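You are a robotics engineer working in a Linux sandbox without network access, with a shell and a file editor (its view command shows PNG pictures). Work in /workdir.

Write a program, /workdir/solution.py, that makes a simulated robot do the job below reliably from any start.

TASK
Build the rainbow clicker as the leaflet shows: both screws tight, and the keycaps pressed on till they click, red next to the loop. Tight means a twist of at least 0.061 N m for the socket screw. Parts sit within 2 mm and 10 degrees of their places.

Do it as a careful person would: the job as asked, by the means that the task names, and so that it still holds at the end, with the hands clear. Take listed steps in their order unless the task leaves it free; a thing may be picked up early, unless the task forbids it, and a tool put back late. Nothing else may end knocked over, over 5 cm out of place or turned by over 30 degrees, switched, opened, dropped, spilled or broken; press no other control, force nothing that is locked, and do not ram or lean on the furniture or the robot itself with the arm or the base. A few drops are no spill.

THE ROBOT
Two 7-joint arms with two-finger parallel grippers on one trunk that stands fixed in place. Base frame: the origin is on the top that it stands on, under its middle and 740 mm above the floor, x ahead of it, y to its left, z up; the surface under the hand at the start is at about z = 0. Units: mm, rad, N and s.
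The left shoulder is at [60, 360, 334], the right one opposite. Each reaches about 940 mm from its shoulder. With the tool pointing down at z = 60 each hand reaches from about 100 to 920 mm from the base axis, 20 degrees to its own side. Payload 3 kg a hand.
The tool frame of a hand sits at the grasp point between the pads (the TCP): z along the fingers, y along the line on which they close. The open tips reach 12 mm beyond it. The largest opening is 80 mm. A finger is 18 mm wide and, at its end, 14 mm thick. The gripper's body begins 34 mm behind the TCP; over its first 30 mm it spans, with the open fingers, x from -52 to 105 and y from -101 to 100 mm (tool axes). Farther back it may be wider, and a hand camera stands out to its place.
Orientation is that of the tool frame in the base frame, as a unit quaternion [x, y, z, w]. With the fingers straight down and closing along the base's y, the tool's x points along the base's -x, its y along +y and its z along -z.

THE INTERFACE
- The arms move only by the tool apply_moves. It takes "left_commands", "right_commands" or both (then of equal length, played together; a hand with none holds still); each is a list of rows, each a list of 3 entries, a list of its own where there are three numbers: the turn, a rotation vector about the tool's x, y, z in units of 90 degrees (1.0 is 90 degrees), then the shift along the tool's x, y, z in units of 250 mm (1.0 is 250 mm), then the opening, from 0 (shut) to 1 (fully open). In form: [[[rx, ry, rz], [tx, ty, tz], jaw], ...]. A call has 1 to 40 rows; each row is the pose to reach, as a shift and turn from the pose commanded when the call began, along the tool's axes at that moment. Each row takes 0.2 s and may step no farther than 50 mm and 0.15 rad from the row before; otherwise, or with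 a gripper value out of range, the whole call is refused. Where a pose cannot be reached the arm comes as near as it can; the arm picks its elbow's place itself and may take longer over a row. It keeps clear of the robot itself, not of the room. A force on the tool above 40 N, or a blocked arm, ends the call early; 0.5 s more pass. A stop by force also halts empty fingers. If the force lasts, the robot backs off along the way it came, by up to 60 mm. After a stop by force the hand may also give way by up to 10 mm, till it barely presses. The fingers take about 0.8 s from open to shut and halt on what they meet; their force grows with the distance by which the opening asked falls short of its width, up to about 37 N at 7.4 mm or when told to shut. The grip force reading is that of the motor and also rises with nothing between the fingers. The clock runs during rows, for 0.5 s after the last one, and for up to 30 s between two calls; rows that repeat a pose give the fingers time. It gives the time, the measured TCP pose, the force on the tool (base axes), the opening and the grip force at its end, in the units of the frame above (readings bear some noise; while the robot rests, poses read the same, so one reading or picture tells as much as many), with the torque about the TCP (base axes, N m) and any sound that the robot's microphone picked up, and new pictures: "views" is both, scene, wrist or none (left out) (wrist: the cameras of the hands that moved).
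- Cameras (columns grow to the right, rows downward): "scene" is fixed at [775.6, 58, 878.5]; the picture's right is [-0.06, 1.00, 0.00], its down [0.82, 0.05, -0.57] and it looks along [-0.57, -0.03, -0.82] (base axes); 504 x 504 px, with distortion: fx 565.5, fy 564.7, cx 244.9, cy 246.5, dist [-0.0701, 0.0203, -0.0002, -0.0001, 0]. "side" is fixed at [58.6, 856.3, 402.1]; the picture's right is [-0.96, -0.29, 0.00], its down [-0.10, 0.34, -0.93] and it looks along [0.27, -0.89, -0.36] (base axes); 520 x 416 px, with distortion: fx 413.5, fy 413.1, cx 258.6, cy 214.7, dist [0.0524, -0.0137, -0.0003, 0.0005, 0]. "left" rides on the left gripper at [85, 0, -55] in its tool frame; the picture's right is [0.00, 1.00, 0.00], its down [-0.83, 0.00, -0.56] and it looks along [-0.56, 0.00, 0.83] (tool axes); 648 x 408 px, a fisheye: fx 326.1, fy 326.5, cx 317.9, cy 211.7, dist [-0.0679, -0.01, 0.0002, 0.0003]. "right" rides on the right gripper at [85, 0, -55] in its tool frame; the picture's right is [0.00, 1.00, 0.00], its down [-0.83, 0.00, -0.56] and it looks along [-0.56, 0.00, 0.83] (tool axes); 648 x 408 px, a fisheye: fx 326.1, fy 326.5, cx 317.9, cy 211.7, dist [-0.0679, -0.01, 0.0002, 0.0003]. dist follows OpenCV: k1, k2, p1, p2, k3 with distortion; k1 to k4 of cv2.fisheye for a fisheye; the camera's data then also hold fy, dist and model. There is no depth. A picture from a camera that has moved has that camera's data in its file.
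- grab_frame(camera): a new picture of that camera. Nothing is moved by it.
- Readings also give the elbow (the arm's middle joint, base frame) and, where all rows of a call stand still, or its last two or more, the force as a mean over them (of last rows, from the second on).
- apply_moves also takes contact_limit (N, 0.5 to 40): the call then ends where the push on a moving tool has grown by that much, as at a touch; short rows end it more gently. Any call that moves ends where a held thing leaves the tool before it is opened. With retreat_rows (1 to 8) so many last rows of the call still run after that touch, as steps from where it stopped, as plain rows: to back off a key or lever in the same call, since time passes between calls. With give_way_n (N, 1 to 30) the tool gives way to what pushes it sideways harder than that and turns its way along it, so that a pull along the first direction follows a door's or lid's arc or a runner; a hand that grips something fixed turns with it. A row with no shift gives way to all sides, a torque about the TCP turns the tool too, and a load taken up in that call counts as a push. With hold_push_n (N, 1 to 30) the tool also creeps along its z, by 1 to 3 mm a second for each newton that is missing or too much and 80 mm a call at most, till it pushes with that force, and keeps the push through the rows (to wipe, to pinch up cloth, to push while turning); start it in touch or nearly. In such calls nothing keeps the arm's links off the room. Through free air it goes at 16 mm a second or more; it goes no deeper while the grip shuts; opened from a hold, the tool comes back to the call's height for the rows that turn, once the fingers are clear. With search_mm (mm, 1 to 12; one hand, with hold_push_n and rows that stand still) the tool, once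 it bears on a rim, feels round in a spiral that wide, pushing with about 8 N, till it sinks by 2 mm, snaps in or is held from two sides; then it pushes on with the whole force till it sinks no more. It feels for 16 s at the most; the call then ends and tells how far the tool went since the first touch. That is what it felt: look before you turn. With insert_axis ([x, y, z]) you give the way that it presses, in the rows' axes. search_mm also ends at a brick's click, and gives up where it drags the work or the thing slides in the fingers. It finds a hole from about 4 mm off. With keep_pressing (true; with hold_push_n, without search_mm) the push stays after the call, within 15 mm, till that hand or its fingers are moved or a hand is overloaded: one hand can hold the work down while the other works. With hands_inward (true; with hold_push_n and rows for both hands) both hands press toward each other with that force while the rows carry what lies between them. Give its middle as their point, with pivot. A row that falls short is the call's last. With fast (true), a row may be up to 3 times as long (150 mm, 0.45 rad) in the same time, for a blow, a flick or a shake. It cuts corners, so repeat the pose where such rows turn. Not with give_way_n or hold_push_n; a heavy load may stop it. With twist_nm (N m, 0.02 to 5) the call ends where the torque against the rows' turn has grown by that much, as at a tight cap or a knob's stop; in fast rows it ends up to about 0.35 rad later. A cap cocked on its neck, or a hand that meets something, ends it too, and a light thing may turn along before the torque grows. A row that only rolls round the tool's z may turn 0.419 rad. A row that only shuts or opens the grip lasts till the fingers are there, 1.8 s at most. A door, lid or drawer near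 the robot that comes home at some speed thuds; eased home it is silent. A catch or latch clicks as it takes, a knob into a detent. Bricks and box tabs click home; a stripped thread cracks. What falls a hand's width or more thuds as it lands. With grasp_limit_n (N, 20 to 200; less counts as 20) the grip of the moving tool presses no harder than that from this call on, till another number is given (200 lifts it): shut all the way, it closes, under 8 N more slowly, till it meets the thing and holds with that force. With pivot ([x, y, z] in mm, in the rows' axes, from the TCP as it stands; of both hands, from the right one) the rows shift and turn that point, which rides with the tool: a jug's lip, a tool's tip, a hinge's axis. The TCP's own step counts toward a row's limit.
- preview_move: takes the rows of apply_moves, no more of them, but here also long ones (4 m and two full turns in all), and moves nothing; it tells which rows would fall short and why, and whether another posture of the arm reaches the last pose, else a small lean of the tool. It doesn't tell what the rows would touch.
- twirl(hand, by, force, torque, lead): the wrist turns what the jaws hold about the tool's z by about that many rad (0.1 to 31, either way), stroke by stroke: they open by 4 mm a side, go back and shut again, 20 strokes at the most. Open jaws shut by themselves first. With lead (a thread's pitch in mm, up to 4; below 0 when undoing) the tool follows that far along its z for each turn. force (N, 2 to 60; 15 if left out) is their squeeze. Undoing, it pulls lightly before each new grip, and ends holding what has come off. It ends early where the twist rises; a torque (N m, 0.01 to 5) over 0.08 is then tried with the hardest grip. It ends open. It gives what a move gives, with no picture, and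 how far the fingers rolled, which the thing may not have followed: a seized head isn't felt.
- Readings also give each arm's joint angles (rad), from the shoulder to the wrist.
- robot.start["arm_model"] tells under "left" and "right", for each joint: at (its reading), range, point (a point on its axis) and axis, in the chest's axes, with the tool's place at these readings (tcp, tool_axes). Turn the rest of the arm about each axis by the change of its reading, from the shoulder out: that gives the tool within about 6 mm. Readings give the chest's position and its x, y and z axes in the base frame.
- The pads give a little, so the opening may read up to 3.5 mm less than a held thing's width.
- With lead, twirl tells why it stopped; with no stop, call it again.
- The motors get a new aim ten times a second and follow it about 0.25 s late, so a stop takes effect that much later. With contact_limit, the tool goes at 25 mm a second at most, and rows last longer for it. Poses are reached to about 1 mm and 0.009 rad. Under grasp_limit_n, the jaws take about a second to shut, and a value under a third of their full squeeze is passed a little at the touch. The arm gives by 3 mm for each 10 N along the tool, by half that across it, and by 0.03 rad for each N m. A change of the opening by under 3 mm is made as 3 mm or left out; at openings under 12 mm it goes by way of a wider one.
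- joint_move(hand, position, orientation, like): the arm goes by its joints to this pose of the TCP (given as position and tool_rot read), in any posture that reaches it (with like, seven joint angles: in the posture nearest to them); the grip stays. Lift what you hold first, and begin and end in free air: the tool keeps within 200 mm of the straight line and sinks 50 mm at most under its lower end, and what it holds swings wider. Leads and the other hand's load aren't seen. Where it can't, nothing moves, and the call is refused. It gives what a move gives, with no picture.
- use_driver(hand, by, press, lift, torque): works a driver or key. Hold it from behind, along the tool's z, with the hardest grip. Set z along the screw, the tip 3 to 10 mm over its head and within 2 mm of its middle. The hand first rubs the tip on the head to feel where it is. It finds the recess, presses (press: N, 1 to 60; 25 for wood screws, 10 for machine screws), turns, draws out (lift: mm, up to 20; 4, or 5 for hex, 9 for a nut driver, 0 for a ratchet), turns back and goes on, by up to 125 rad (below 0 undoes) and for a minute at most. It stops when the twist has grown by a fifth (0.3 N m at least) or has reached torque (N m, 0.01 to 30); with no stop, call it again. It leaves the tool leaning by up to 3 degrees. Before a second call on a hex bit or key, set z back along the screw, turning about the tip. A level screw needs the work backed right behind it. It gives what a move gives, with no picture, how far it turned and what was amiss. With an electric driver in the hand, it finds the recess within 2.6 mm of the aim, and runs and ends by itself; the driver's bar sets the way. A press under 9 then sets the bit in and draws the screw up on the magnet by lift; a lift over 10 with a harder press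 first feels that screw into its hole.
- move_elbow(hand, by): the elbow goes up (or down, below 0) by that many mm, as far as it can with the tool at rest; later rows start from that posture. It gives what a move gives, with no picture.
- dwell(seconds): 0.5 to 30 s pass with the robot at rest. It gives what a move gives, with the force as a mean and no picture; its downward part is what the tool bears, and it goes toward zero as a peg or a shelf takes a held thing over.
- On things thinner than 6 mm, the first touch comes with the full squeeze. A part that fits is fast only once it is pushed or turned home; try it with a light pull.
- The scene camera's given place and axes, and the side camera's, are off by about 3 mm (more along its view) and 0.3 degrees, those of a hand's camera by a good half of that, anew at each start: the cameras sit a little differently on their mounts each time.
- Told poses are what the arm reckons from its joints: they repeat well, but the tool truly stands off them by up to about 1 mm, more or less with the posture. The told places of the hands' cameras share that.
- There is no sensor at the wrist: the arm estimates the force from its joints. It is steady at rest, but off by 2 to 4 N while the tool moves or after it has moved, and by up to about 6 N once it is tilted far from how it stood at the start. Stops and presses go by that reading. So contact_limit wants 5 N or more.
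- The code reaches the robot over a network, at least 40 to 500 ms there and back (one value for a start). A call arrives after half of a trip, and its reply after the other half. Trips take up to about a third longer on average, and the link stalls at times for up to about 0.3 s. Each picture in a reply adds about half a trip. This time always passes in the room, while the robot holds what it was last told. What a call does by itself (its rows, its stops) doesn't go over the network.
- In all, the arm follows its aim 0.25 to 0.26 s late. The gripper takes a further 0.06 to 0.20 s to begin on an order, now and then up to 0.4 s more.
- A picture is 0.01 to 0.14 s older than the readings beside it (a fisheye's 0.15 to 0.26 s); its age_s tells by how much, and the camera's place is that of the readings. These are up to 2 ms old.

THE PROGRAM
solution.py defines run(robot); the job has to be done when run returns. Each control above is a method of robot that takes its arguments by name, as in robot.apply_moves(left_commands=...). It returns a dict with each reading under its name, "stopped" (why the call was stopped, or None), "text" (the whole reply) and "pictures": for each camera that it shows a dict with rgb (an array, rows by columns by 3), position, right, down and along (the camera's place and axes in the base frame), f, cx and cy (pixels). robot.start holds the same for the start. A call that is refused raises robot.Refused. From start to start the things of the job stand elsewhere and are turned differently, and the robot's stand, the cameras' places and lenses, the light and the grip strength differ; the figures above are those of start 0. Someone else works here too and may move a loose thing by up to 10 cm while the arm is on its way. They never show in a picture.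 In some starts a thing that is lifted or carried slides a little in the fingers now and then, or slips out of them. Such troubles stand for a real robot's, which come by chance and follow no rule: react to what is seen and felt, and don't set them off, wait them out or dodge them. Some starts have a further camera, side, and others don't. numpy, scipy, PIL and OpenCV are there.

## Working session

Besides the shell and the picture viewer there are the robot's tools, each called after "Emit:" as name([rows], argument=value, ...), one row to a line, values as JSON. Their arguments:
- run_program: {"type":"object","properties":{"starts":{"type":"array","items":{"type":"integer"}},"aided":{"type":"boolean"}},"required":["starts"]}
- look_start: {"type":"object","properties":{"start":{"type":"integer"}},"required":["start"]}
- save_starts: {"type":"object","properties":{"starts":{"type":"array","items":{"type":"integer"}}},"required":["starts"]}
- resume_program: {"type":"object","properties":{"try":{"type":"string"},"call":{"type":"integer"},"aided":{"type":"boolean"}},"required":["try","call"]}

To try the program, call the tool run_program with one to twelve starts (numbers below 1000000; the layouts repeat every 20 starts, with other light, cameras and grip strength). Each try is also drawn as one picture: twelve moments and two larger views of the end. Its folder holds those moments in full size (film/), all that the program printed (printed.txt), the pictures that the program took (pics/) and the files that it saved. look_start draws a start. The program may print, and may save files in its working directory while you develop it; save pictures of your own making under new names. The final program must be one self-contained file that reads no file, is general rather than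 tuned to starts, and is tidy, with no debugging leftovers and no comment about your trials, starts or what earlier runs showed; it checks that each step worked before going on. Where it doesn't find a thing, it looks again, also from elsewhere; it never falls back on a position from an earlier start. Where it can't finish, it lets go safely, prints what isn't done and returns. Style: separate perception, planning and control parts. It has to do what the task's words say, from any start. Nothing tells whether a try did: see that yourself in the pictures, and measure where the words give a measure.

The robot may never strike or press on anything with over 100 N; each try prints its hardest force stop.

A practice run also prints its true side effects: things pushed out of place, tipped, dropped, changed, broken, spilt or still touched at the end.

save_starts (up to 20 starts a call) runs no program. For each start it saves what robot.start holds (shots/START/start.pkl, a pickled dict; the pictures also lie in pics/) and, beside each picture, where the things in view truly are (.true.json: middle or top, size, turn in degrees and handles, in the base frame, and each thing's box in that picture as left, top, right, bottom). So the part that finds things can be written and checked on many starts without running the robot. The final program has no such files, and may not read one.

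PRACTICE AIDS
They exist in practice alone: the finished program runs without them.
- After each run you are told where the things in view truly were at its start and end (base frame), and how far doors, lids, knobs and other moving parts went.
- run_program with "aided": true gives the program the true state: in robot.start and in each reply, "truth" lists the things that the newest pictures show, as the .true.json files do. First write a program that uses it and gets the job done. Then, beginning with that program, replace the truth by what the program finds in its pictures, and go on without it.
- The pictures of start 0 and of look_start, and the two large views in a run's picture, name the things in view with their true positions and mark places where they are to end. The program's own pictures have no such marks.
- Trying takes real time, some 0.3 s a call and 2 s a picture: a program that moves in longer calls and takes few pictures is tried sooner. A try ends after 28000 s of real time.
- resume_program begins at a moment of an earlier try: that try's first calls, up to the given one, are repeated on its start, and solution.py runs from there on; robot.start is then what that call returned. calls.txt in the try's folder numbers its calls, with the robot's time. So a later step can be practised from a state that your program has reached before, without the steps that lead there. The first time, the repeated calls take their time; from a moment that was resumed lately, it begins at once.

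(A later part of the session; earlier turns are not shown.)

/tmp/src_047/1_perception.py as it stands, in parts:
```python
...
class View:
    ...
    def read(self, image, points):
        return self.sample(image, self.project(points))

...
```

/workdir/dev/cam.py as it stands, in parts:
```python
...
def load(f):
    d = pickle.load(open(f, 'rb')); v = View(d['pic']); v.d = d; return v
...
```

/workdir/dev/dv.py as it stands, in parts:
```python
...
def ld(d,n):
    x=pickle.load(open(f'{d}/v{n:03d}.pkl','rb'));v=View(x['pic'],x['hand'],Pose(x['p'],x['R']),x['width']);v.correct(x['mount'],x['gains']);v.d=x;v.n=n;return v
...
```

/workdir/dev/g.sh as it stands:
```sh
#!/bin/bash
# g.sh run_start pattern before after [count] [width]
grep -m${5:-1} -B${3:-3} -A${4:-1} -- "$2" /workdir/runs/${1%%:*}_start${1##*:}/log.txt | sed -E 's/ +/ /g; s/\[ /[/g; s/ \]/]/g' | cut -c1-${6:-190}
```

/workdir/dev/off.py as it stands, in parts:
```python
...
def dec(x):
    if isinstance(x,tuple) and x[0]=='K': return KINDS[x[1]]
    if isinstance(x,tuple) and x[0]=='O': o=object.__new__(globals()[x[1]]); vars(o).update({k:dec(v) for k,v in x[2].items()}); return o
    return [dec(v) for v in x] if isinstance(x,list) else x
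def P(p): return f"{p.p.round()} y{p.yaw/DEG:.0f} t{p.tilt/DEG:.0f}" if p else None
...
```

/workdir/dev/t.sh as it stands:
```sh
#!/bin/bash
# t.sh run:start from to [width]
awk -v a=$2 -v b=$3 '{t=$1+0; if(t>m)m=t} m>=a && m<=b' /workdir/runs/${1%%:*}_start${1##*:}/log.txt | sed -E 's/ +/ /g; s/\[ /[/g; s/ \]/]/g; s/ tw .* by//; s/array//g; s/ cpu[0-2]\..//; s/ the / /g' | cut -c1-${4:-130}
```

```bash
cd /workdir && dev/t.sh 049:100 240 460 170 | cut -c1-170; echo ....; dev/t.sh 049:100 538 1030 170
```

```text
 242.4 sits v27 d [-0.59 0.19 0.] [-0. -0. -0.2] ag0.64 es0.86 
 242.4 STEP 3 build_in switch real 216
 245.3 take see switch right c3 [462.68 -10. 56.23] y30.0 t180.0 [0.1 0.6 0.6 2.2 -0.6 0.5 -2.5]
 249.4 take see switch right c2 [424.25 6.56 49.18] y-60.0 t165.0 [0.6 0.5 0.2 2.2 -0.6 0.6 -0.8]
 250.6 fit switch [28, 29] [480.48 -0.39 -7.77] y59.8 t0.0 s0.68 True TRUE [-0.5 0.4 -0.5] y-30.0 t0
 253.1 take take switch right c48 [480.48 -0.39 12.83] y-30.2 t168.0 [0.5 0.6 0.2 2.2 -0.8 0.5 -1.3]
 254.2 pick v30 d [-0.09 -0.18 0.] [-0. -0. 0.1] ag0.69 es0.82 TRUE [-0.3 0.5 -0.5] y-30.0 t0
 260.3 grip 12.9 [0.8 -1.6 -1.3] 28.4
 265.5 CHAOS switch [317.3 32.6 61.] y-72.7 t169.0 None
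 265.5 SETBACK CHAOS v30
 266.9 grip 0.0 [0.6 -0.9 -2.2] 22.7
 273.0 take see switch right c2 [362.06 -12.01 47.29] y180.0 t150.0 [0.5 0.5 0.2 2.2 0.3 0.9 0.5]
 281.3 take see switch right c3 [317.24 12.99 64.65] y90.0 t180.0 [0.1 0.5 0.8 2.5 -0.8 0.4 -3.2]
 289.0 take see switch right c2 [365.8 -10.76 72.18] y150.0 t165.0 [0.7 0.3 0.1 2.4 0.5 0.5 0.9]
 296.2 take see switch right c5 [388.21 5.17 79.23] y60.0 t180.0 [0.1 0.4 0.7 2.4 -0.6 0.5 -2.9]
 297.3 fit switch [33, 34] [369.04 31.85 26.96] y-55.7 t124.7 s0.48 False TRUE [-0.8 -0.2 -0.7] y124.0 t126
 301.9 take see switch right c17 [319.42 16.02 79.23] y-30.0 t180.0 [0.4 0.3 0.5 2.5 -0.4 0.4 -1.4]
 312.8 take see switch left c0 [238.82 211.59 46.86] y150.0 t150.0 [-0.1 0.2 0.7 2.9 -0.1 0.7 0.2]
 316.9 take see switch left c51 [240.15 138.07 63.93] y150.0 t120.0 [0.1 0.6 0.6 2.4 -0.1 1.3 0.3]
 318.0 fit switch [36, 37] [200.1 233.67 0.23] y13.3 t0.0 s0.65 True TRUE [-0.1 0.3 -0.5] y102.0 t0
 330.5 take take switch right c0 [200.1 233.67 19.63] y-76.7 t180.0 [0.7 0.8 0.7 1.9 -0.8 0.7 0.]
 331.5 pick v38 d [-0.17 -0.31 0.] [-0. 0. 0.2] ag0.57 es0.74 TRUE [0.2 0.2 -0.5] y102.0 t0
 336.8 grip 12.9 [0.6 -0.8 -0.2] 28.8
 342.4 take bring switch to its place right c-9 [270.72 41.96 31.] y-84.9 t179.9 [0.2 0.5 0.7 2.5 -0.8 0.4 -0.]
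 343.5 fit_hold v39 d [-0.18 -0.11 0.] [-0. -0. 0.] ag0.46 es0.64 TRUE [0.4 -0.1 -0.1] y95.0 t1
 343.5 fit_case v39 [0.86 -0.31 -0.02] ag0.89 es0.92
 352.3 press 5.6 went 5.5 to 31.87 [1.1 -0.3 -1.7] 12.9
 354.7 press 2.1 went 0.9 to 30.97 [0.1 -0.4 1.7] 12.9
 358.7 sits v40 d [0.24 0.19 0.] [0. 0. -0.2] ag0.61 es0.76 
 358.7 STEP 4 build_in switch real 324
 370.2 take see switch left c18 [269.76 457. 75.48] y180.0 t135.0 [-0.4 0.2 0.1 2.7 -0.3 1. -0.1]
 373.8 take see switch left c20 [244.15 298.07 55.93] y150.0 t120.0 [-0.1 0.4 0.5 2.6 -0.3 1.2 0.1]
 374.9 fit switch [41, 42] [204.66 395. -7.77] y8.8 t0.0 s0.69 True TRUE [0.3 -0. -0.5] y9.0 t0
 391.9 change True 17s
 393.3 take take switch left c52 [204.66 395. 12.83] y8.8 t168.0 [-0.6 0.4 0.6 2.8 2.5 -0.3 0.8]
 394.4 pick v43 d [-0.63 -0.18 0.] [0. -0. 0.4] ag0.49 es0.85 TRUE [0.9 0.3 -0.5] y9.0 t0
 400.4 grip 12.9 [0.7 0.4 -0.5] 29.2
 424.9 change True 23s
 427.3 take bring switch to its place left c-7 [272.74 15.58 32.] y-85.0 t167.9 [0.7 0.3 0.3 2.6 -0.3 0.5 -3.3]
 428.4 fit_hold v44 d [-0.42 -0.19 0.] [0. 0. -0.] ag0.54 es0.65 TRUE [0.1 -0.8 0.4] y-85.0 t0
 428.4 fit_case v44 [0.27 -0.32 0.08] ag0.75 es0.79
 437.2 press 5.4 went 5.5 to 32.67 [0.5 -1.2 1.4] 12.9
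 438.4 press 1.9 went 1.1 to 31.57 [0. -0.7 3.] 12.9
 442.4 sits v45 d [0.45 0.06 0.] [-0. 0. -0.] ag0.58 es0.72 
 442.4 STEP 5 build_in switch real 410
 449.2 take see switch left c2 [127. 147.18 38.86] y90.0 t150.0 [1.2 0.1 0.1 2.9 -0.3 0.6 -0.]
 453.6 take see switch left c20 [275.15 205.19 55.93] y150.0 t120.0 [0.8 0.5 -0.2 2.4 0.1 1.3 -0.1]
 454.7 fit switch [46, 47] [173.81 195.64 1.02] y40.5 t100.0 s0.50 True TRUE [0.2 0.3 -0.4] y40.0 t100
 454.7 SETBACK found no way to take switch v47
....
 538.2 sits v53 d [0.14 -0.04 0.] [-0. 0. 0.4] ag0.67 es0.85 
 538.2 STEP 6 build_in switch real 508
 542.2 take see switch left c19 [206.74 442. 55.93] y180.0 t120.0 [0.3 0.4 -0.5 2.7 -0.1 1.1 -0.2]
 547.0 take see switch left c20 [61. 524.74 55.93] y-90.0 t120.0 [-0.6 0.5 -0.8 2.7 0.4 1.3 -0.4]
 548.1 fit switch [54, 55] [149.89 443.29 -7.77] y89.1 t0.0 s0.17 True TRUE [116.1 -350.3 18.5] y-85.0 t0
 552.9 take see switch left c57 [164.15 537.93 55.93] y-150.0 t120.0 [-0. 0.5 -0.7 2.6 0. 1.2 -0.3]
 554.0 fit switch [54, 55, 56] [135.7 443.13 1.09] y89.9 t28.9 s0.06 False TRUE [130.2 -354.6 10.8] y-85.0 t0
 559.0 take see switch left c19 [219.65 475.37 55.93] y-150.0 t120.0 [0. 0.4 -0.5 2.6 0.2 1.2 -0.2]
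 564.0 take see switch left c25 [85. 516.74 55.93] y-90.0 t120.0 [-0.5 0.5 -0.8 2.7 0.5 1.3 -0.4]
 606.9 take see switch right c3 [558. -570. 56.23] y180.0 t180.0 [-0.7 0.5 0.2 2.2 -0.2 0.4 -0.2]
 611.8 take see switch right c2 [583. -536.45 49.18] y-90.0 t165.0 [-0.6 0.5 0.3 2.2 -0.9 0.5 -1.2]
 624.1 take see switch left c19 [149.65 226.63 55.93] y150.0 t120.0 [-0. 0.4 0.7 2.8 -0.1 1.1 0.3]
 627.7 take see switch left c50 [56.32 179.55 75.48] y120.0 t135.0 [0.1 0.2 1.2 2.9 0.1 0.9 0.2]
 628.8 fit switch [69, 70] [58.93 262.55 -1.73] y167.3 t58.5 s0.24 False TRUE [206.9 -177.5 16.9] y-85.0 t0
 633.4 take see switch left c89 [118.15 172.07 55.93] y150.0 t120.0 [0. 0.5 0.8 2.7 0. 1.1 0.4]
 638.5 take see switch left c19 [232.74 406. 55.93] y180.0 t120.0 [-0.5 0.3 0.3 2.7 -0.2 1.2 0.1]
 646.5 take see switch left c20 [87. 488.74 55.93] y-90.0 t120.0 [-1.1 0.3 -0.3 2.8 0.2 1.1 -0.1]
 649.4 take see switch left c19 [84. 526.74 55.93] y-90.0 t120.0 [-1.2 0.3 -0.3 2.7 0.2 1.2 -0.1]
 653.5 take see switch left c25 [187.15 430.81 55.93] y-150.0 t120.0 [-0.6 0.3 0.1 2.8 -0. 1.1 0.]
 654.6 fit switch [74, 75] [78.72 440.78 -8.31] y-136.8 t59.6 s0.22 False TRUE [194. -343.5 23.6] y-85.0 t0
 658.4 take see switch left c82 [166.74 507. 55.93] y180.0 t120.0 [-0.6 0.3 0. 2.8 -0.5 1.1 -0.]
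 659.4 fit switch [74, 75, 76] [82.07 438.37 4.04] y-138.1 t123.0 s0.14 True TRUE [178.1 -350.6 21.] y-85.0 t0
 698.0 take see switch right c19 [210.74 -444. 55.93] y180.0 t120.0 [-0.5 0.3 0.2 2.7 -0.3 1.2 0.]
 702.8 take see switch right c20 [65. -526.74 55.93] y90.0 t120.0 [-1.1 0.4 -0.4 2.7 0.2 1.2 -0.1]
 705.6 take see switch right c19 [82. -524.74 55.93] y90.0 t120.0 [-1.1 0.3 -0.3 2.7 0.2 1.2 -0.1]
 709.9 take see switch right c25 [185.15 -428.81 55.93] y150.0 t120.0 [-0.7 0.3 0.1 2.8 -0. 1.1 0.]
 711.1 fit switch [87, 88] [76.86 -444.64 -7.87] y151.8 t61.5 s0.10 False TRUE [204.9 429.1 23.4] y96.0 t0
 714.4 take see switch right c19 [221.65 -451.37 55.93] y150.0 t120.0 [-0.7 0.4 0.1 2.6 -0. 1.2 0.]
 718.8 take see switch right c24 [190.15 -314.07 55.93] y-150.0 t120.0 [-0.2 0.3 0.5 2.8 -0.3 1.1 0.2]
 721.7 take see switch right c19 [161.65 -232.63 55.93] y-150.0 t120.0 [-0.1 0.4 0.7 2.7 -0.1 1.1 0.3]
 725.2 take see switch right c50 [68.32 -185.55 75.48] y-120.0 t135.0 [0.1 0.1 1.2 2.9 0.1 0.9 0.2]
 733.8 take see switch right c19 [151.65 -485.37 55.93] y150.0 t120.0 [-1. 0.3 0.2 2.8 -0.3 1.1 0.]
 741.7 take see switch right c49 [39.85 -539.93 55.93] y30.0 t120.0 [-1.6 0.3 -0.4 2.8 0.6 1.2 -0.1]
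 789.2 take see switch right c3 [608. -302. 56.23] y180.0 t180.0 [-0.1 0.5 0.2 2.2 -0.3 0.5 0.3]
 793.5 take see switch right c3 [578. -284.68 56.23] y-60.0 t180.0 [-0.5 0.6 0.6 2.3 -0.7 0.5 -1.5]
 797.5 take see switch right c1 [556. -276.45 49.18] y-90.0 t165.0 [-0.2 0.5 0.4 2.3 -0.8 0.6 -0.7]
 802.0 take see switch right c5 [595.82 -281.03 56.23] y150.0 t180.0 [-0.1 0.5 0.2 2.2 -0.2 0.4 0.8]
 805.2 take see switch right c2 [517.55 -267. 49.18] y180.0 t165.0 [-0.2 0.5 0.4 2.3 -0.2 0.7 0.3]
 809.9 STOP right force on tool passed its limit at 102 N (the readings are from after stop) None [0.3 -1. -1.7] 79.8
 809.9 SETBACK right arm was stopped: stopped in row 9 (right hand): force on tool passed its limit at 102 N (the readings are from after stop); commanded pose is now mea
 828.6 fit_case v110 [-0.17 0.09 0.04] ag0.70 es0.77
 839.1 STOP right force on tool passed its limit at 303 N (the readings are from after stop) None [-1. -0.9 0.5] 80.1
 839.1 SETBACK right arm was stopped: stopped in row 11 (right hand): force on tool passed its limit at 303 N (the readings are from after stop); commanded pose is now me
 853.2 fit_case v113 [0.01 0.15 0.01] ag0.70 es0.78
 863.9 STOP right force on tool passed its limit at 48 N (the readings are from after stop) None [0.7 -1.7 -2.6] 80.1
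 863.9 SETBACK right arm was stopped: stopped in row 12 (right hand): force on tool passed its limit at 48 N (the readings are from after stop); commanded pose is now mea
 878.9 fit_case v116 [0.04 -0.24 -0.02] ag0.68 es0.78
 890.5 take see switch right c1 [484. -278.45 49.18] y-90.0 t165.0 [-2.1 -0.4 2.4 2.6 0.1 0.3 -1.3]
 896.8 take see switch right c5 [532.97 -306.82 56.23] y120.0 t180.0 [-2.2 -0.5 2.4 2.4 0.8 0.5 0.6]
 906.4 elbow [-2.17 0.7 2.32 2.7 -0.16 1.66 0.55] [-2.66 0.51 2.8 2.71 0.02 1.63 0.28]
 920.2 change True 14s
 954.3 take see switch right c1 [523.55 -570. 49.18] y180.0 t165.0 [-0.4 0.5 0. 2.2 -0.2 0.7 -0.3]
 958.8 take see switch right c5 [518.97 -609.82 56.23] y60.0 t180.0 [-0.2 0.5 -0.3 2.3 0.3 0.4 1.4]
 964.3 STOP right force on tool passed its limit at 149 N (the readings are from after stop) None [-0.1 0. -0.9] 80.1
 964.3 SETBACK right arm was stopped: stopped in row 11 (right hand): force on tool passed its limit at 149 N (the readings are from after stop); commanded pose is now me
 980.2 fit_case v131 [-0.07 -0.26 -0.03] ag0.64 es0.63
 991.4 STOP right force on tool passed its limit at 144 N (the readings are from after stop) None [1.4 -0.9 -0.9] 80.1
 991.4 SETBACK right arm was stopped: stopped in row 13 (right hand): force on tool passed its limit at 144 N (the readings are from after stop); commanded pose is now me
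1006.0 fit_case v134 [0.27 0.44 0.03] ag0.66 es0.75
1017.2 STOP right force on tool passed its limit at 241 N (the readings are from after stop) None [-0.1 -0.4 -1.3] 80.1
1017.2 SETBACK right arm was stopped: stopped in row 14 (right hand): force on tool passed its limit at 241 N (the readings are from after stop); commanded pose is now me
```

```bash
cd /workdir && ls runs/049_start100 | grep -v "pkl" ; ls runs/049_start100/film | head -20; cat dev/fv.py; cat dev/off.py
```

```text
calls.txt
film
film.png
log.txt
pics
printed.txt
solution.py
00_0s.png
01_52s.png
02_133s.png
03_212s.png
04_330s.png
05_628s.png
06_774s.png
07_1058s.png
08_1314s.png
09_1617s.png
10_2207s.png
11_2418s.png
# usage: fv.py run cols scale [crop=x0,y0,x1,y1] n n n   (n or run:n)
exec(open('dev/dv.py').read())
a=sys.argv[1:];run,cols,sc=a[0],int(a[1]),float(a[2]);a=a[3:];box=(0,0,648,408)
if a[0].startswith('crop='): box=tuple(map(int,a[0][5:].split(',')));a=a[1:]
ims=[]
for x in a:
    d,n=x.split(':') if ':' in x else ('',x); d='runs/'+run+(f'_start{d}' if d else '');n=int(n);v=ld(d,n);F=[]
    try:
        f=open(d+'/fits.pkl','rb')
        while 1: F.append(pickle.load(f))
    except (EOFError,FileNotFoundError): pass
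    im=v.rgb[box[1]:box[3],box[0]:box[2]];im=im*min(2.5,215/np.percentile(im,97))
    im=np.clip(cv2.resize(im,None,fx=sc,fy=sc,interpolation=cv2.INTER_CUBIC),0,255).astype(np.uint8)
    for m,fr,so,ma,pi,p,R in F:
        if m==n:
            sh=Shape();sh.solids,sh.marks,sh.pitch=so,ma,pi;P=Pose(p,R)
            for _,_,px,_ in sh.lines(v,P,sh.hulls(v,P)):
                for q in px: cv2.circle(im,tuple(np.int32(np.round((q-box[:2]+.5)*sc-.5))),int(sc>1.5),(255,255,0) if 'case' in fr else (255,0,255),-1)
    cv2.putText(im,x,(2,14),0,.5,(255,0,0));ims.append(im)
mont(ims,cols)
exec(open('/workdir/dev/dv.py').read())
sys.path.insert(0,'/workdir/dev')
from census import census
def chains(s=0):
    st=pickle.load(open(f'/workdir/shots/{s}/start.pkl','rb'))
    chest=Pose(st["chest position"],turn(turn_vector(np.transpose(st["chest axes"]))))
    return {h:Chain(st["arm_model"][h],chest) for h in HANDS}
KINDS={k.name:k for k in [SWITCH,SCREW,TOP_PLATE,DRIVER]+CAPS}
def dec(x):
    if isinstance(x,tuple) and x[0]=='K': return KINDS[x[1]]
    if isinstance(x,tuple) and x[0]=='O': o=object.__new__(globals()[x[1]]); vars(o).update({k:dec(v) for k,v in x[2].items()}); return o
    return [dec(v) for v in x] if isinstance(x,list) else x
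def P(p): return f"{p.p.round()} y{p.yaw/DEG:.0f} t{p.tilt/DEG:.0f}" if p else None
def synth(s):
    T=census()[s];by=lambda n:[t for t in T if n in t['name']]
    d=by('top plate')[0];kit=Pose([*d['centre'][:2],d['centre'][2]+3],leaning(d['yaw']*DEG))@Pose(-PLATE_REST);tb=kit.p[2]-8
    L=by('leaflet');lf=Pose([*kit([0,270,0])[:2],tb],leaning(0,LEAFLET_LEAN))
    if L:
        R=leaning(wrap(L[0]['yaw']*DEG,np.pi/2),LEAFLET_LEAN);lf=Pose(np.array(L[0]['centre'])-R[:,2]*152,R)
    cl=[Box(Pose([*t['centre'][:2],0]),(-90,-90,tb),(90,90,70),3) for t in by('shirt')][:2]
    w=World(kit,lf,cl);w.parts=[Part(TOP_PLATE,kit@Pose(PLATE_REST),measured=True,flat=True),Part(DRIVER,w.holder,measured=True,flat=True)]
    for nm,ks in(('key switch',[SWITCH]*6),('socket screw',[SCREW]*2),('keycap',CAPS)):
        for t,k in zip(by(nm),ks):
            c=np.array(t['centre']);mid=UP*(k.corners[:,2].max()/2);best=[]
            for h in np.arange(0,360,90 if t['tilt'] in(0,80,100,123,92) else 15):
                R=leaning((t['yaw']+h)*DEG,t['tilt']*DEG,-h*DEG);p=Pose(c-R@mid,R)
                best.append((min(0,Boxes(w.floors+w.fixtures).gap(Boxes(k.boxes(BASE)),p)+1.5),-h,p))
            p=max(best,key=lambda b:b[:2])[2];flat=min(abs(t['tilt']-r) for r in k.rests)<2
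            if flat: p=k.standing(p,w.floor(c))
            w.parts.append(Part(k,p,1,True,flat))
    return w,Handling(Planner(chains(s),w))
```

View /workdir/runs/049_start100/film.png

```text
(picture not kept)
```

```bash
cd /workdir && awk '$0 ~ /80[5-9]\.|81[0-2]\./' runs/049_start100/calls.txt | head -20 | cut -c1-400; head -5 runs/049_start100/calls.txt | cut -c1-300; cat > /tmp/a.py <<'E'
exec(open('/workdir/dev/off.py').read())
for s in (100,106,101):
  d=pickle.load(open(f'runs/049_start{s}/s6.pkl','rb'));w=dec(d['world'])
  print(s,'kit',P(w.kit))
  for b in w.scenery: print('  ',P(b.pose),b.half.round(),b.margin)
  v=ld(f'runs/049_start{s}',3)
  for n in range(8):
    for t in pickle.load(open(f'runs/049_start{s}/v{n:03d}.pkl','rb'))['truth']:
      if not any(k in t['name'] for k in ('switch','screw','keycap','plate','case')): print('   ',n,t['name'],t.get('centre'),t.get('size'),t.get('yaw'))
E
python /tmp/a.py | sort -u -k2 | head -50
```

```text
475 805.2 s apply_moves
476 806.3 s apply_moves
477 807.0 s preview_move
478 809.9 s apply_moves
479 811.6 s apply_moves
480 812.0 s preview_move
1026 1805.7 s apply_moves
1027 1807.4 s apply_moves
1028 1809.2 s apply_moves
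1029 1810.3 s apply_moves
1030 1811.3 s apply_moves
1031 1812.3 s apply_moves
1 3.1 s apply_moves
2 6.9 s apply_moves
3 9.0 s apply_moves
4 10.0 s apply_moves
5 11.9 s apply_moves
   [598.   9.  86.] y-5 t30 [ 75. 210. 152.] 6
   [626.  69.  90.] y-8 t30 [ 75. 210. 152.] 6
   [661. 146.  85.] y3 t30 [ 75. 210. 152.] 6
   [ 352. -486.   20.] y90 t0 [ 96. 112.  29.] 3
   [ 356. -482.   -6.] y90 t0 [124. 132.   2.] 4
   [479. 378.  -2.] y79 t0 [119. 109.   2.] 4
   [432. 394.  20.] y45 t0 [107.  74.  29.] 3
   [463. 409.  25.] y79 t0 [92. 87. 29.] 3
   [ 424. -462.   -2.] y90 t0 [112. 136.   2.] 4
   [ 428. -474.   25.] y90 t0 [ 92. 108.  29.] 3
   [428. 478.  20.] y90 t0 [92. 84. 29.] 3
   [ 513. -395.   20.] y5 t0 [109.  96.  29.] 3
   [ 514. -395.   -7.] y5 t0 [136. 113.   2.] 4
    3 clicker leaflet [554.0, 14.0, 123.0] [420.0, 193.0, 265.0] -95.0
    3 clicker leaflet [581.0, 72.0, 127.0] [420.0, 193.0, 265.0] -98.0
    3 clicker leaflet [617.0, 146.0, 124.0] [420.0, 193.0, 265.0] -87.0
    4 folded yellow t-shirt [352.0, -477.0, 30.0] [189.0, 229.0, 21.0] -95.0
    4 folded yellow t-shirt [431.0, -464.0, 34.0] [189.0, 229.0, 21.0] -92.0
    4 folded yellow t-shirt [516.0, -394.0, 31.0] [189.0, 229.0, 21.0] -84.0
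106 kit [198. -15.  -1.] y-97 t0
101 kit [248. -12.   3.] y-93 t0
100 kit [272.  28.   0.] y-85 t0
    0 yellow t-shirt [422.0, 480.0, 25.0] None None
    0 yellow t-shirt [436.0, 397.0, 24.0] None None
    0 yellow t-shirt [459.0, 414.0, 28.0] None None
```

```bash
cd /workdir && cat src/3_parts.py
```

```text
# ======================================================================================
# Perception: the loose parts
# ======================================================================================

@dataclass(eq=False)
class Kind:
    """What all parts of one sort share."""
    name: str
    shape: Shape
    cues: list  # what it is spotted by: a paint, the heights where that may lie, its size and its weight
    convincing: float  # the agreement with pictures from which it counts as found
    middle: np.ndarray
    waist: np.ndarray  # where it is gripped to be laid down elsewhere
    holds: list  # the poses in the hand in which it can be built in or used, the best first
    width: float  # across those holds
    faces: int  # how often it looks the same round its axis; 0 if it is round
    rests: tuple  # the tilts at which it lies on a level top: the one to take it from, then each a regrasp farther
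    leans: tuple = ()  # groups of tilts at which it may lean on something

    @cached_property
    def corners(self):
        return np.vstack([corners for _, corners in self.shape.solids])

    def boxes(self, pose, margin=0.0):
        return [Box(pose, corners.min(0), corners.max(0), margin) for _, corners in self.shape.solids]

    def posed(self, place, axes):
        return Pose(place - axes @ self.middle, axes)

    def standing(self, pose, floor):
        """The pose moved up or down till the part touches a floor."""
        return pose.shifted(UP * (floor - pose(self.corners)[:, 2].min()))


def hanging(depth, tilts=(0,)):
    """The poses, in a hand at some tilts, of an upright part whose origin is that far below the grasp point."""
    return [Pose(UP * depth, tool_axes(0, tilt * DEG)).inverse for tilt in tilts]


SWITCH_BODY = [("black", square(11.6, 0), square(14, 1.2), square(14, 5))]
SWITCH_TOP = [("black", square(15.8, 5), square(15.8, 5.8)),
              ("grey", square(13.9, 5.8), square(13.9, 10.5), square(12, 11.6))]
SWITCH_STEM = [("stem", square(6.5, 11.6), square(6.5, 15.4)), ("stem", ring(2, 15.4, 8), ring(2, 18.6, 8))]
SWITCH = Kind(
    "switch", Shape(SWITCH_BODY + SWITCH_TOP + SWITCH_STEM, pitch=1.2),
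    [("stem", (4, 9, 14), 7, 0.7), ("black", (4, 10), 15, 0.7)],
    convincing=0.3, middle=UP * 9.3, waist=UP * 8, holds=hanging(19.4) + hanging(20.6, (12, -12)),
    width=13.9, faces=4, rests=(0, 100, 123), leans=((18, 36), (56, 114)))
SCREW = Kind(
    "screw", Shape([("steel", ring(2.3, 0), ring(2.3, 12)), ("steel", ring(4.05, 12), ring(4.05, 16.8))], pitch=1.0),
    [("steel", (4,), 12, 1)], convincing=0.25, middle=UP * 10, waist=UP * 14.4,
    holds=[Pose([4.0, 0, 10.1]) @ hold for hold in hanging(14.4, [50])], width=8.1, faces=0,
    rests=(80, 180), leans=((0, 20, 35, 50), (65, 80, 95), (110, 125, 140)))
CAPS = [Kind(
    f"{colour} keycap",
    Shape([(colour, square(21, 0, 2.8), square(21.8, 1, 2.8), square(21.1, 11.5, 2.8), square(19, 13, 2.3))],
          [square(20.2, 12.4, 2.5)]),
    [(colour, (8,), 22, 1)], convincing=0.45, middle=UP * 6.5, waist=UP * 7,
    holds=hanging(15) + hanging(16, (12, -12)), width=21.8, faces=4,
    rests=(0, 92, 180), leans=((15, 28), (42, 60))) for colour in CAP_COLOURS]
TOP_PLATE = Kind(
    "top plate", PLATE, [("teal", (6, 15), 38, 1)], convincing=0.3, middle=UP * -3, waist=UP * -3, holds=hanging(6.5),
    width=38, faces=2, rests=(0,), leans=((0, 10),))
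DRIVER = Kind(
    "screwdriver",
    Shape([("plain", ring(1.9, 0), ring(2.2, 43.7)), ("plain", ring(8.2, 104.6), ring(8.2, 105.3)),
           ("handle", hexagon(8.3, 43.7), hexagon(13.6, 53.7), hexagon(13.6, 99.3), hexagon(10.1, 104.6))]),
    [("handle", (12,), 24, 1)], convincing=0.3, middle=UP * 75, waist=UP * 85, holds=hanging(85, (0, -20, -38)),
    width=24, faces=6, rests=(0, 90))
# How many small parts of each kind lie about, the easiest to tell first.
STOCK = {**dict.fromkeys(CAPS, 1), SWITCH: len(POCKETS), SCREW: len(SCREW_HOLES)}


@dataclass(eq=False)
class Part:
    """A part on the table, in a hand or built in."""
    kind: Kind
    pose: Pose
    backing: float = 0.0  # how many views show something like it there
    measured: bool = False
    flat: bool = False
    held: Pose = None  # its pose in the hand
    seat: Pose = None  # its pose in the case
    clicked: bool = False
    chances: int = 0  # how often it may still be tried in the hold that it is in

    @property
    def place(self):
        return self.pose(self.kind.middle)

    @property
    def ready(self):
        """Whether it lies so that it can be taken in the hold in which it is built in."""
        return self.kind is TOP_PLATE or (self.flat and abs(self.pose.tilt - self.kind.rests[0] * DEG) < 0.1)


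def standing_out(kind, seat, surface):
    """The solids of a part in a seat, as far as they stand above a surface."""
    return [(paint, np.maximum(seat(corners), [-np.inf, -np.inf, surface]))
            for paint, corners in kind.shape.solids if seat(corners)[:, 2].max() > surface + 0.5]


def clicker_shape(parts, surface):
    """What shows of the case and of those parts that are built in, in the case's frame."""
    solids = [solid for part in parts if part.seat for solid in standing_out(part.kind, part.seat, surface)]
    return plate_shape(surface, solids) if surface else case_shape(solids)


def apart(case, other):
    """How far the screw holes lie apart in two poses of the case."""
    ends = lattice(SCREW_HOLES, [0], [0])
    return norm((case(ends) - other(ends))[:, :2], axis=1).mean()


def fit_case(views, shape, expected, span=12):
    """The pose of the case, or None. It counts as moved only where that fits clearly better."""
    fits = [align(views, shape, sweep(views, shape, expected, reach), LEVEL, (2, 2, 1.5)) for reach in (1.5, span)]
    case = max(fits, key=lambda fit: agreement(views, shape, fit)[0] - 0.05 * (apart(fit, expected) > 3))
    return case if edge_share(views, shape, case) > 0.35 else None


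def screw_shows(view, case, seat):
    """Whether the top plate is hidden just where a screw in this seat would hide it."""
    across = np.arange(-9, 9.1, 0.5)
    patch = lattice(across, 2 * across, [0])
    points = case(patch[norm(patch, axis=1) > 3.3] + [*seat.p[:2], PLATE_SEAT])
    points = points[view.sees(points)]
    hulls = SCREW.shape.hulls(view, case @ seat)
    depth = depth_inside(hulls[0][2], view.project(points)) / view.scale(points)
    teal = view.read(view.paint("teal"), points)
    behind, beside = teal[depth > 0.6], teal[(depth < -1.5) & (depth > -5)]
    return min(len(behind), len(beside)) > 30 and beside.mean() - behind.mean() > 0.5


TABLE = ((-90, 640), (-570, 570))


def spots(views, paint, ground, heights, size, blinds):
    """How surely the views show a patch of a paint, of about that size, over each point of a 2 mm grid."""
    total = weight = 0.0
    for view in views:
        sure = view.glitter() if paint == "steel" else view.tint(paint)
        shown = np.float32(cv2.erode(view.uncovered(blinds), np.ones((7, 7) if paint == "steel" else (3, 3))))
        pixels = np.float32([view.project(ground + UP * height) for height in heights])
        nearness = np.float32(view.scale(ground) ** 0.5)
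        total += nearness * view.sample(np.float32(sure) * shown, pixels)
        weight += nearness * view.sample(shown, pixels)
    sure = np.max([cv2.GaussianBlur(layer, (0, 0), size / 8) for layer in total / (weight + 0.05 * len(views))], 0)
    return sure - cv2.morphologyEx(sure, cv2.MORPH_OPEN, np.ones((size // 2 + 9,) * 2))


def sightings(views, kind, world, around=(0, 0), span=1000):
    """Places on the table, up to a span from a point, that show something like the part, with how surely they do."""
    xs, ys = (np.arange(max(low, at - span), min(high, at + span), 2.0) for at, (low, high) in zip(around, TABLE))
    ground = lattice(xs, ys, [0]).reshape(len(xs), len(ys), 3)
    ground[..., 2] = world.floor(ground, [TOP_PLATE.boxes(plate.pose)[0] for plate in world.loose(TOP_PLATE)])
    sure = sum(share * spots(views, paint, ground, heights, size, world.blinds(kind, paint))
               for paint, heights, size, share in kind.cues)
    if any(paint not in PAINTS for paint, *_ in kind.cues):
        sure[np.any([box.distance(ground) < 15 for box in world.base_plates], 0)] *= 0.7
    peaks = (sure >= cv2.dilate(sure, np.ones((15, 15)))) & (sure > 0.2)
    return sorted(zip(ground[peaks] + UP * np.mean(kind.cues[0][1]), sure[peaks]), key=lambda entry: -entry[1])


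def attitudes(kind, tilts, spun):
    """Axes for a part at some tilts (degrees), toward all headings and, if spun, all round its own axis."""
    period = 360 / kind.faces if kind.faces else 1
    for tilt in tilts:
        if tilt % 180 == 0:
            angles = lattice([0], [tilt], np.arange(0, period, 11.25))
        elif spun and kind.faces:
            angles = lattice(np.arange(0, 360, 30), [tilt], np.arange(0, period, 22.5))
        else:
            angles = lattice(np.arange(0, 360, 15), [tilt], [0])
        yield from (leaning(*triple) for triple in angles * DEG)


def refit(views, kind, pose):
    """The pose of a part that should be about where it is expected, and how well the views bear it out."""
    if kind is TOP_PLATE:
        pose = align(views, PLATE, sweep(views, PLATE, pose), LEVEL)
        return pose, edge_share(views, PLATE, pose) - 0.2
    if kind is DRIVER and pose.tilt < 0.2:
        upright = Pose(pose(UP * 18), leaning(pose.yaw))
        leans = lattice(*[np.linspace(-0.06, 0.06, 7)] * 2, [-0.3, 0, 0.3])
        pose, = search(views, kind.shape, [upright @ Pose(R=turn(lean)) @ Pose(-UP * 18) for lean in leans], NO_SHIFT)
    pose = align(views, kind.shape, pose, LEVEL)
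    return pose, agreement(views, kind.shape, pose)[0]


def along_sight(point, eye, height):
    """A point moved along the line of sight till it is at a height."""
    return point + (point - eye) * (height - point[2]) / (point[2] - eye[2])


def swung(held, tip):
    """The screwdriver's pose in the hand with its tip somewhere else and its axis still between the pads."""
    pivot = held(UP * held.inverse.p[2])
    return Pose(tip, turn(swing(held.R[:, 2], unit(pivot - tip))) @ held.R)


def fit_driver(view, expected):
    """The pose of the held screwdriver. One camera can hardly tell how far off it is, so its height stays as it was."""
    def best_near(starts):
        fits = [align([view], DRIVER.shape, start @ Pose(R=leaning(spin)), (8, 1, 8, 0.01, 0.1, 0.01),
                      (12, 10, 8, 6, 4, 3, 2, 2), view.tool.levelled().R) for start in starts for spin in (0, 30 * DEG)]
        return max(fits, key=lambda fit: score(fit) - min(0.1, 0.02 * norm(fit.p - expected.p)))

    def score(fit):
        return agreement([view], DRIVER.shape, fit)[0]

    pose = best_near([expected])
    if score(pose) < DRIVER.convincing + 0.1:
        slips = lattice([-7, 0, 7], [0], np.arange(-12, 25, 6), [0], np.arange(-0.9, 0.91, 0.1), [0])
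        slid = [view.tool.nudged(slip) @ view.tool.inverse @ expected for slip in slips]
        pose = best_near([expected, *search([view], DRIVER.shape, slid, NO_SHIFT, keep=3)])
    if score(pose) < DRIVER.convincing:
        return None
    if norm(pose.p - expected.p) < 5 and norm(expected.twist_to(pose)[3:]) < 3.5 * DEG:
        return expected
    if abs(pose.p[2] - expected.p[2]) > 8 or norm(pose.p - expected.p) > 20:
        return pose
    tip = along_sight(pose.p, view.camera.p, expected.p[2])
    return view.tool @ swung(view.tool.inverse @ expected, view.tool.inverse(tip))


def fit_tip(view, pose):
    """The screwdriver's tip, found where its key stands out against the top plate: across it, then along it."""
    red, green, _ = cv2.split(view.smooth)
    along, across, _ = view.tool.levelled().R.T
    steps = np.arange(-14, 14.01, 0.1)
    scans = view.read(view.smooth, pose(lattice([0], [0], np.arange(0, 18.0)))[:, None] + np.outer(steps, across))
    edges = np.sqrt(norm(np.gradient(scans, axis=1), axis=2)).mean(0)
    pairs = np.max([np.roll(edges, half) * np.roll(edges, -half) for half in range(18, 24)], 0)
    pose = pose.shifted(across * steps[(pairs * (np.abs(steps) < 3.5)).argmax()])
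    scan = view.read(green - red, pose.p + np.outer([-0.6, 0, 0.6], across)[:, None] + np.outer(steps, along)).mean(0)
    rises = scan[10:] - np.maximum.accumulate(scan)[:-10]
    return pose.p + along * (steps[rises.argmax() + 5] - 1.7)


def fit_hold(view, kind, held):
    """The pose of a part that was taken in a known hold, or None if it has left that hold."""
    expected = view.tool @ held
    draw = partial(align, [view], kind.shape, axes=view.tool.levelled().R)
    if kind is DRIVER:
        return fit_driver(view, expected)
    if kind is TOP_PLATE:
        pose = draw(sweep([view], PLATE, expected), (3, 1, 1, 0.02, 0.1, 0.02), (6, 4, 3, 2, 2, 1.5))
    else:
        pose = draw(expected, (1, 0.2, 1, 1e-3, 1e-3, 1e-3) if kind is SCREW else (3, 1, 0.01, 1e-4, 1e-4, 1e-4))
        if norm(pose.p - expected.p) > 2:
            return None
    glossy = kind in CAPS  # seen from so low, its top mirrors the room
    return pose if agreement([view], kind.shape, pose)[0] > (-0.05 if glossy else kind.convincing / 2) else None


def fit_plate(views, floor):
    """The pose of the top plate wherever it has come to lie, and how well the views bear it out."""
    poses = filter(None, [spot_plate(views, floor + height) for height in (6, 10, 15, 22)])
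    poses = [align(views, PLATE, sweep(views, PLATE, pose), FREE, (8, 6, 4, 3, 2, 2)) for pose in poses]
    return max([refit(views, TOP_PLATE, pose) for pose in poses], key=lambda fit: fit[1], default=(None, 0))


def right_way_up(views, kind, pose):
    """A keycap's pose or, where the dark socket of its underside shows on the other face, that turned over."""
    doubt = 0.0
    for view, (height, outward) in itertools.product(views, ((0, -1), (2 * kind.middle[2], 1))):
        facing = outward * unit(pose.inverse(view.camera.p) - UP * height)[2]
        if facing > 0.25 and view.sees(pose(UP * height)) and agreement([view], kind.shape, pose)[0] > 0.2:
            middle, face = (view.read(view.smooth, pose(ring(radius, height))).max(1) for radius in (1, 5.5))
            doubt += facing * outward * (1 if middle.min() < 0.8 * np.median(face) else -1)
    return kind.posed(pose(kind.middle), pose.R @ turn([np.pi, 0, 0])) if doubt > 0 else pose


def fit_part(views, kind, place, world):
    """The pose of a part near a place, how well the views bear it out, and whether it lies flat."""
    if kind is TOP_PLATE:
        return *fit_plate(views, world.floor(place)), True
    shape, across = kind.shape, np.arange(-7.5, 7.6, kind.shape.pitch)
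    fits = []
    for tilt, floor in lattice(kind.rests, np.unique(world.floor(place + ring(10, 0)))):
        poses = [kind.standing(kind.posed(place, axes), floor) for axes in attitudes(kind, [tilt], False)]
        for pose in search(views, shape, poses, lattice(across, across, [0]), keep=3):
            pose = align(views, shape, pose, LEVEL)
            flat = world.bears(kind, pose, floor)
            doubt = 0.1 * (not flat) + 0.04 * (tilt != kind.rests[0])
            fits.append((pose, agreement(views, shape, pose)[0] - doubt, flat))
    if world.uneven(place) or max(fit[1] for fit in fits) < kind.convincing + 0.15:
        for tilts in kind.leans:
            poses = [kind.posed(place, axes) for axes in attitudes(kind, tilts, True)]
            poses = search(views, shape, poses, lattice(across, across, across[::2]), keep=8)
            for pose in search(views, shape, poses, lattice(*[np.arange(-1, 1.1, 0.5)] * 3), keep=2):
                pose = align(views, shape, pose)
                doubt = 0.06 if world.props(kind, pose) else 0.2
                fits.append((pose, agreement(views, shape, pose)[0] - doubt, False))
    pose, score, flat = max(fits, key=lambda fit: fit[1])
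    return right_way_up(views, kind, pose) if kind in CAPS else pose, score, flat
```

```bash
cd /workdir && python dev/fv.py 049 3 1 100:33 100:34 100:35
```

```text
(no output)
```

View /workdir/pics/a.png

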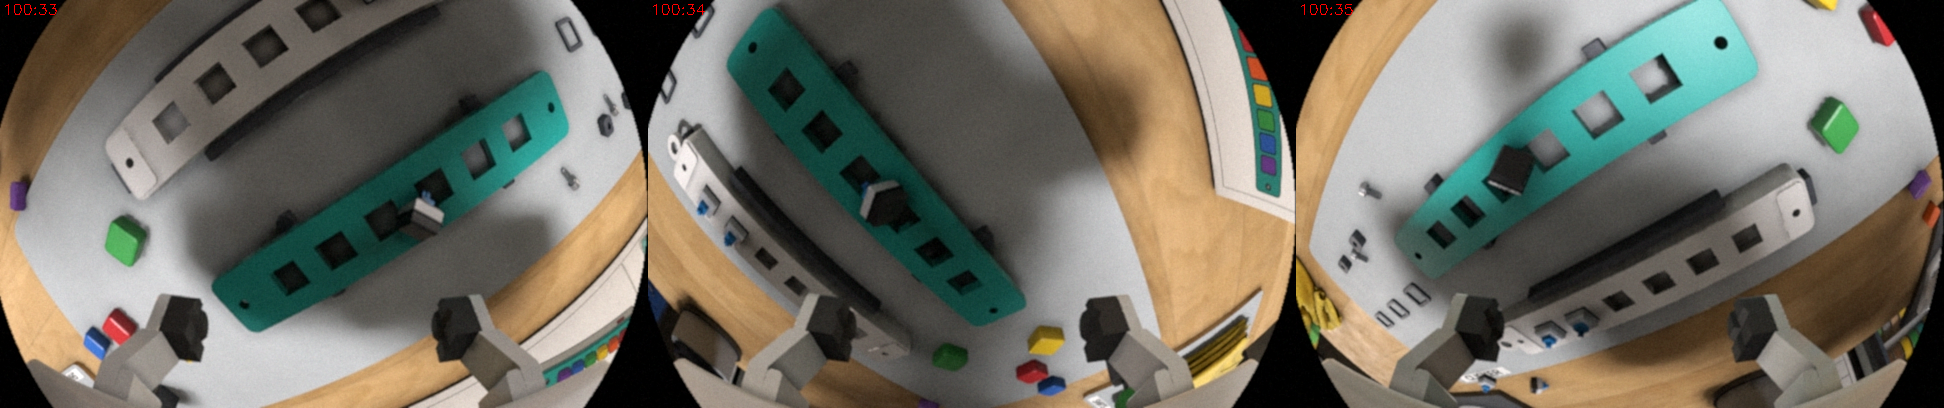

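```bash
cd /workdir && grep -n "CHAOS\|GIVEUP\|STEP" runs/049_start106/log.txt | cut -c1-160 | head -30; dev/g.sh 049:106 "CHAOS switch" 2 22 1 150; cat runs/049_start106/printed.txt | head -20 | cut -c1-300
```

```text
1:   0.0 STEP 0 <lambda>  real 0
10:  95.6 STEP 1 build_in switch real 95
24: 150.1 STEP 2 build_in switch real 160
31: 175.2 CHAOS switch [276.1  -8.5  51.2] y-67.2 t179.7 None
32: 175.2 SETBACK CHAOS v25
50: 258.4 STEP 3 build_in switch real 267
67: 316.5 STEP 4 build_in switch real 326
80: 349.8 STEP 5 build_in switch real 375
96: 411.1 STEP 6 build_in switch real 440
230:1318.9 GIVEUP TimeoutError()
231:1320.4 STEP 7 build_in top plate real 1454
237:1349.5 CHAOS top plate [199.  -14.3  56.4] y-96.6 t179.6 None
238:1349.5 SETBACK CHAOS v208
278:1517.5 GIVEUP NoWay('found no way to take the top plate')
279:1519.2 STEP 8 build_in screw real 1637
477:2331.5 GIVEUP Bump('the right arm was stopped: stopped in row 18 (right hand): the force on the tool passed its limit at 46 N (the readings are from after t
 164.3 pick v25 d [-0.03 -0.3 0.] [-0. 0. 0.8] ag0.74 es0.82 TRUE [0.2 0.3 -0.5] y149.0 t0
 171.7 grip 12.8 [2.1 2.6 4.2] 43.7
 175.2 CHAOS switch [276.1 -8.5 51.2] y-67.2 t179.7 None
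 175.2 SETBACK CHAOS v25
 176.2 grip 0.0 [4.1 1.3 -1.4] 34.1
 184.2 take see the switch left c0 [320.68 -7.91 46.16] y180.0 t150.0 [1.2 0.5 -0.3 2.3 0.7 0.9 0.3] cpu0.3
 190.6 take see the switch left c25 [312.29 18.99 66.83] y-60.0 t165.0 [0.8 0.3 0.1 2.5 -0.1 0.7 -3.2] cpu0.1
 195.5 take see the switch left c0 [74. 137.18 37.85] y90.0 t150.0 [1.2 0.2 0.3 2.9 -0.1 0.6 0.1] cpu0.4
 199.4 take see the switch left c54 [169.93 141.85 54.91] y120.0 t120.0 [1. 0.4 0.1 2.5 -0. 1.3 0.] cpu0.6
 200.1 fit switch [28, 29] [73.76 181.9 -8.79] y54.7 t0.0 s0.68 True TRUE [-0.8 0.1 -0.5] y-125.0 t0
 214.8 change True 15s
 215.6 take take the switch left c5 [73.76 181.9 10.61] y-125.3 t180.0 [1.7 0.2 0.1 2.9 2.4 -0. 0.3] cpu2.0
 216.3 pick v30 d [-0.01 -0.95 0.] [-0. 0. -0.1] ag0.57 es0.81 TRUE [0. -0.5 -0.5] y-125.0 t0
 223.5 grip 12.8 [0.7 1. -0.8] 43.8
 244.5 change True 20s
 245.3 take bring the switch to its place left c-7 [202.38 23.17 29.5] y-96.7 t179.8 [0.5 0.2 0.5 2.8 -0.6 0.2 -3.2] cpu0.7
 246.0 fit_hold v31 d [-0.11 -0.56 -0.] [0. -0. -0.] ag0.44 es0.73 TRUE [0.5 0.6 -0.5] y-97.0 t0
 246.0 fit_case v31 [0.16 -0.45 0.02] ag1.15 es0.96
 252.7 press 5.9 went 5.9 to 31.28 [-0.1 0.9 1.8] 12.8
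 254.4 press 2.0 went 1.1 to 30.18 [0.8 1. 5.3] 12.8
 258.4 sits v32 d [-0.87 0.19 -0.] [0. 0. -0.2] ag0.78 es0.90 
 258.4 STEP 3 build_in switch real 267
 264.7 take see the switch left c0 [216.82 119.59 45.85] y150.0 t150.0 [0.7 0.2 0.2 2.7 0.2 0.7 0.2] cpu0.5
 268.2 take see the switch left c54 [281.15 155.19 62.91] y150.0 t120.0 [0.6 0.5 0.1 2.3 0.1 1.4 0.1] cpu1.4
 269.0 fit switch [33, 34] [178.36 142.16 -0.79] y22.4 t0.0 s0.63 True TRUE [-0.4 -0.2 -0.5] y112.0 t0
GIVEUP 6
GIVEUP 7
GIVEUP 8
CRASH SystemExit()
```

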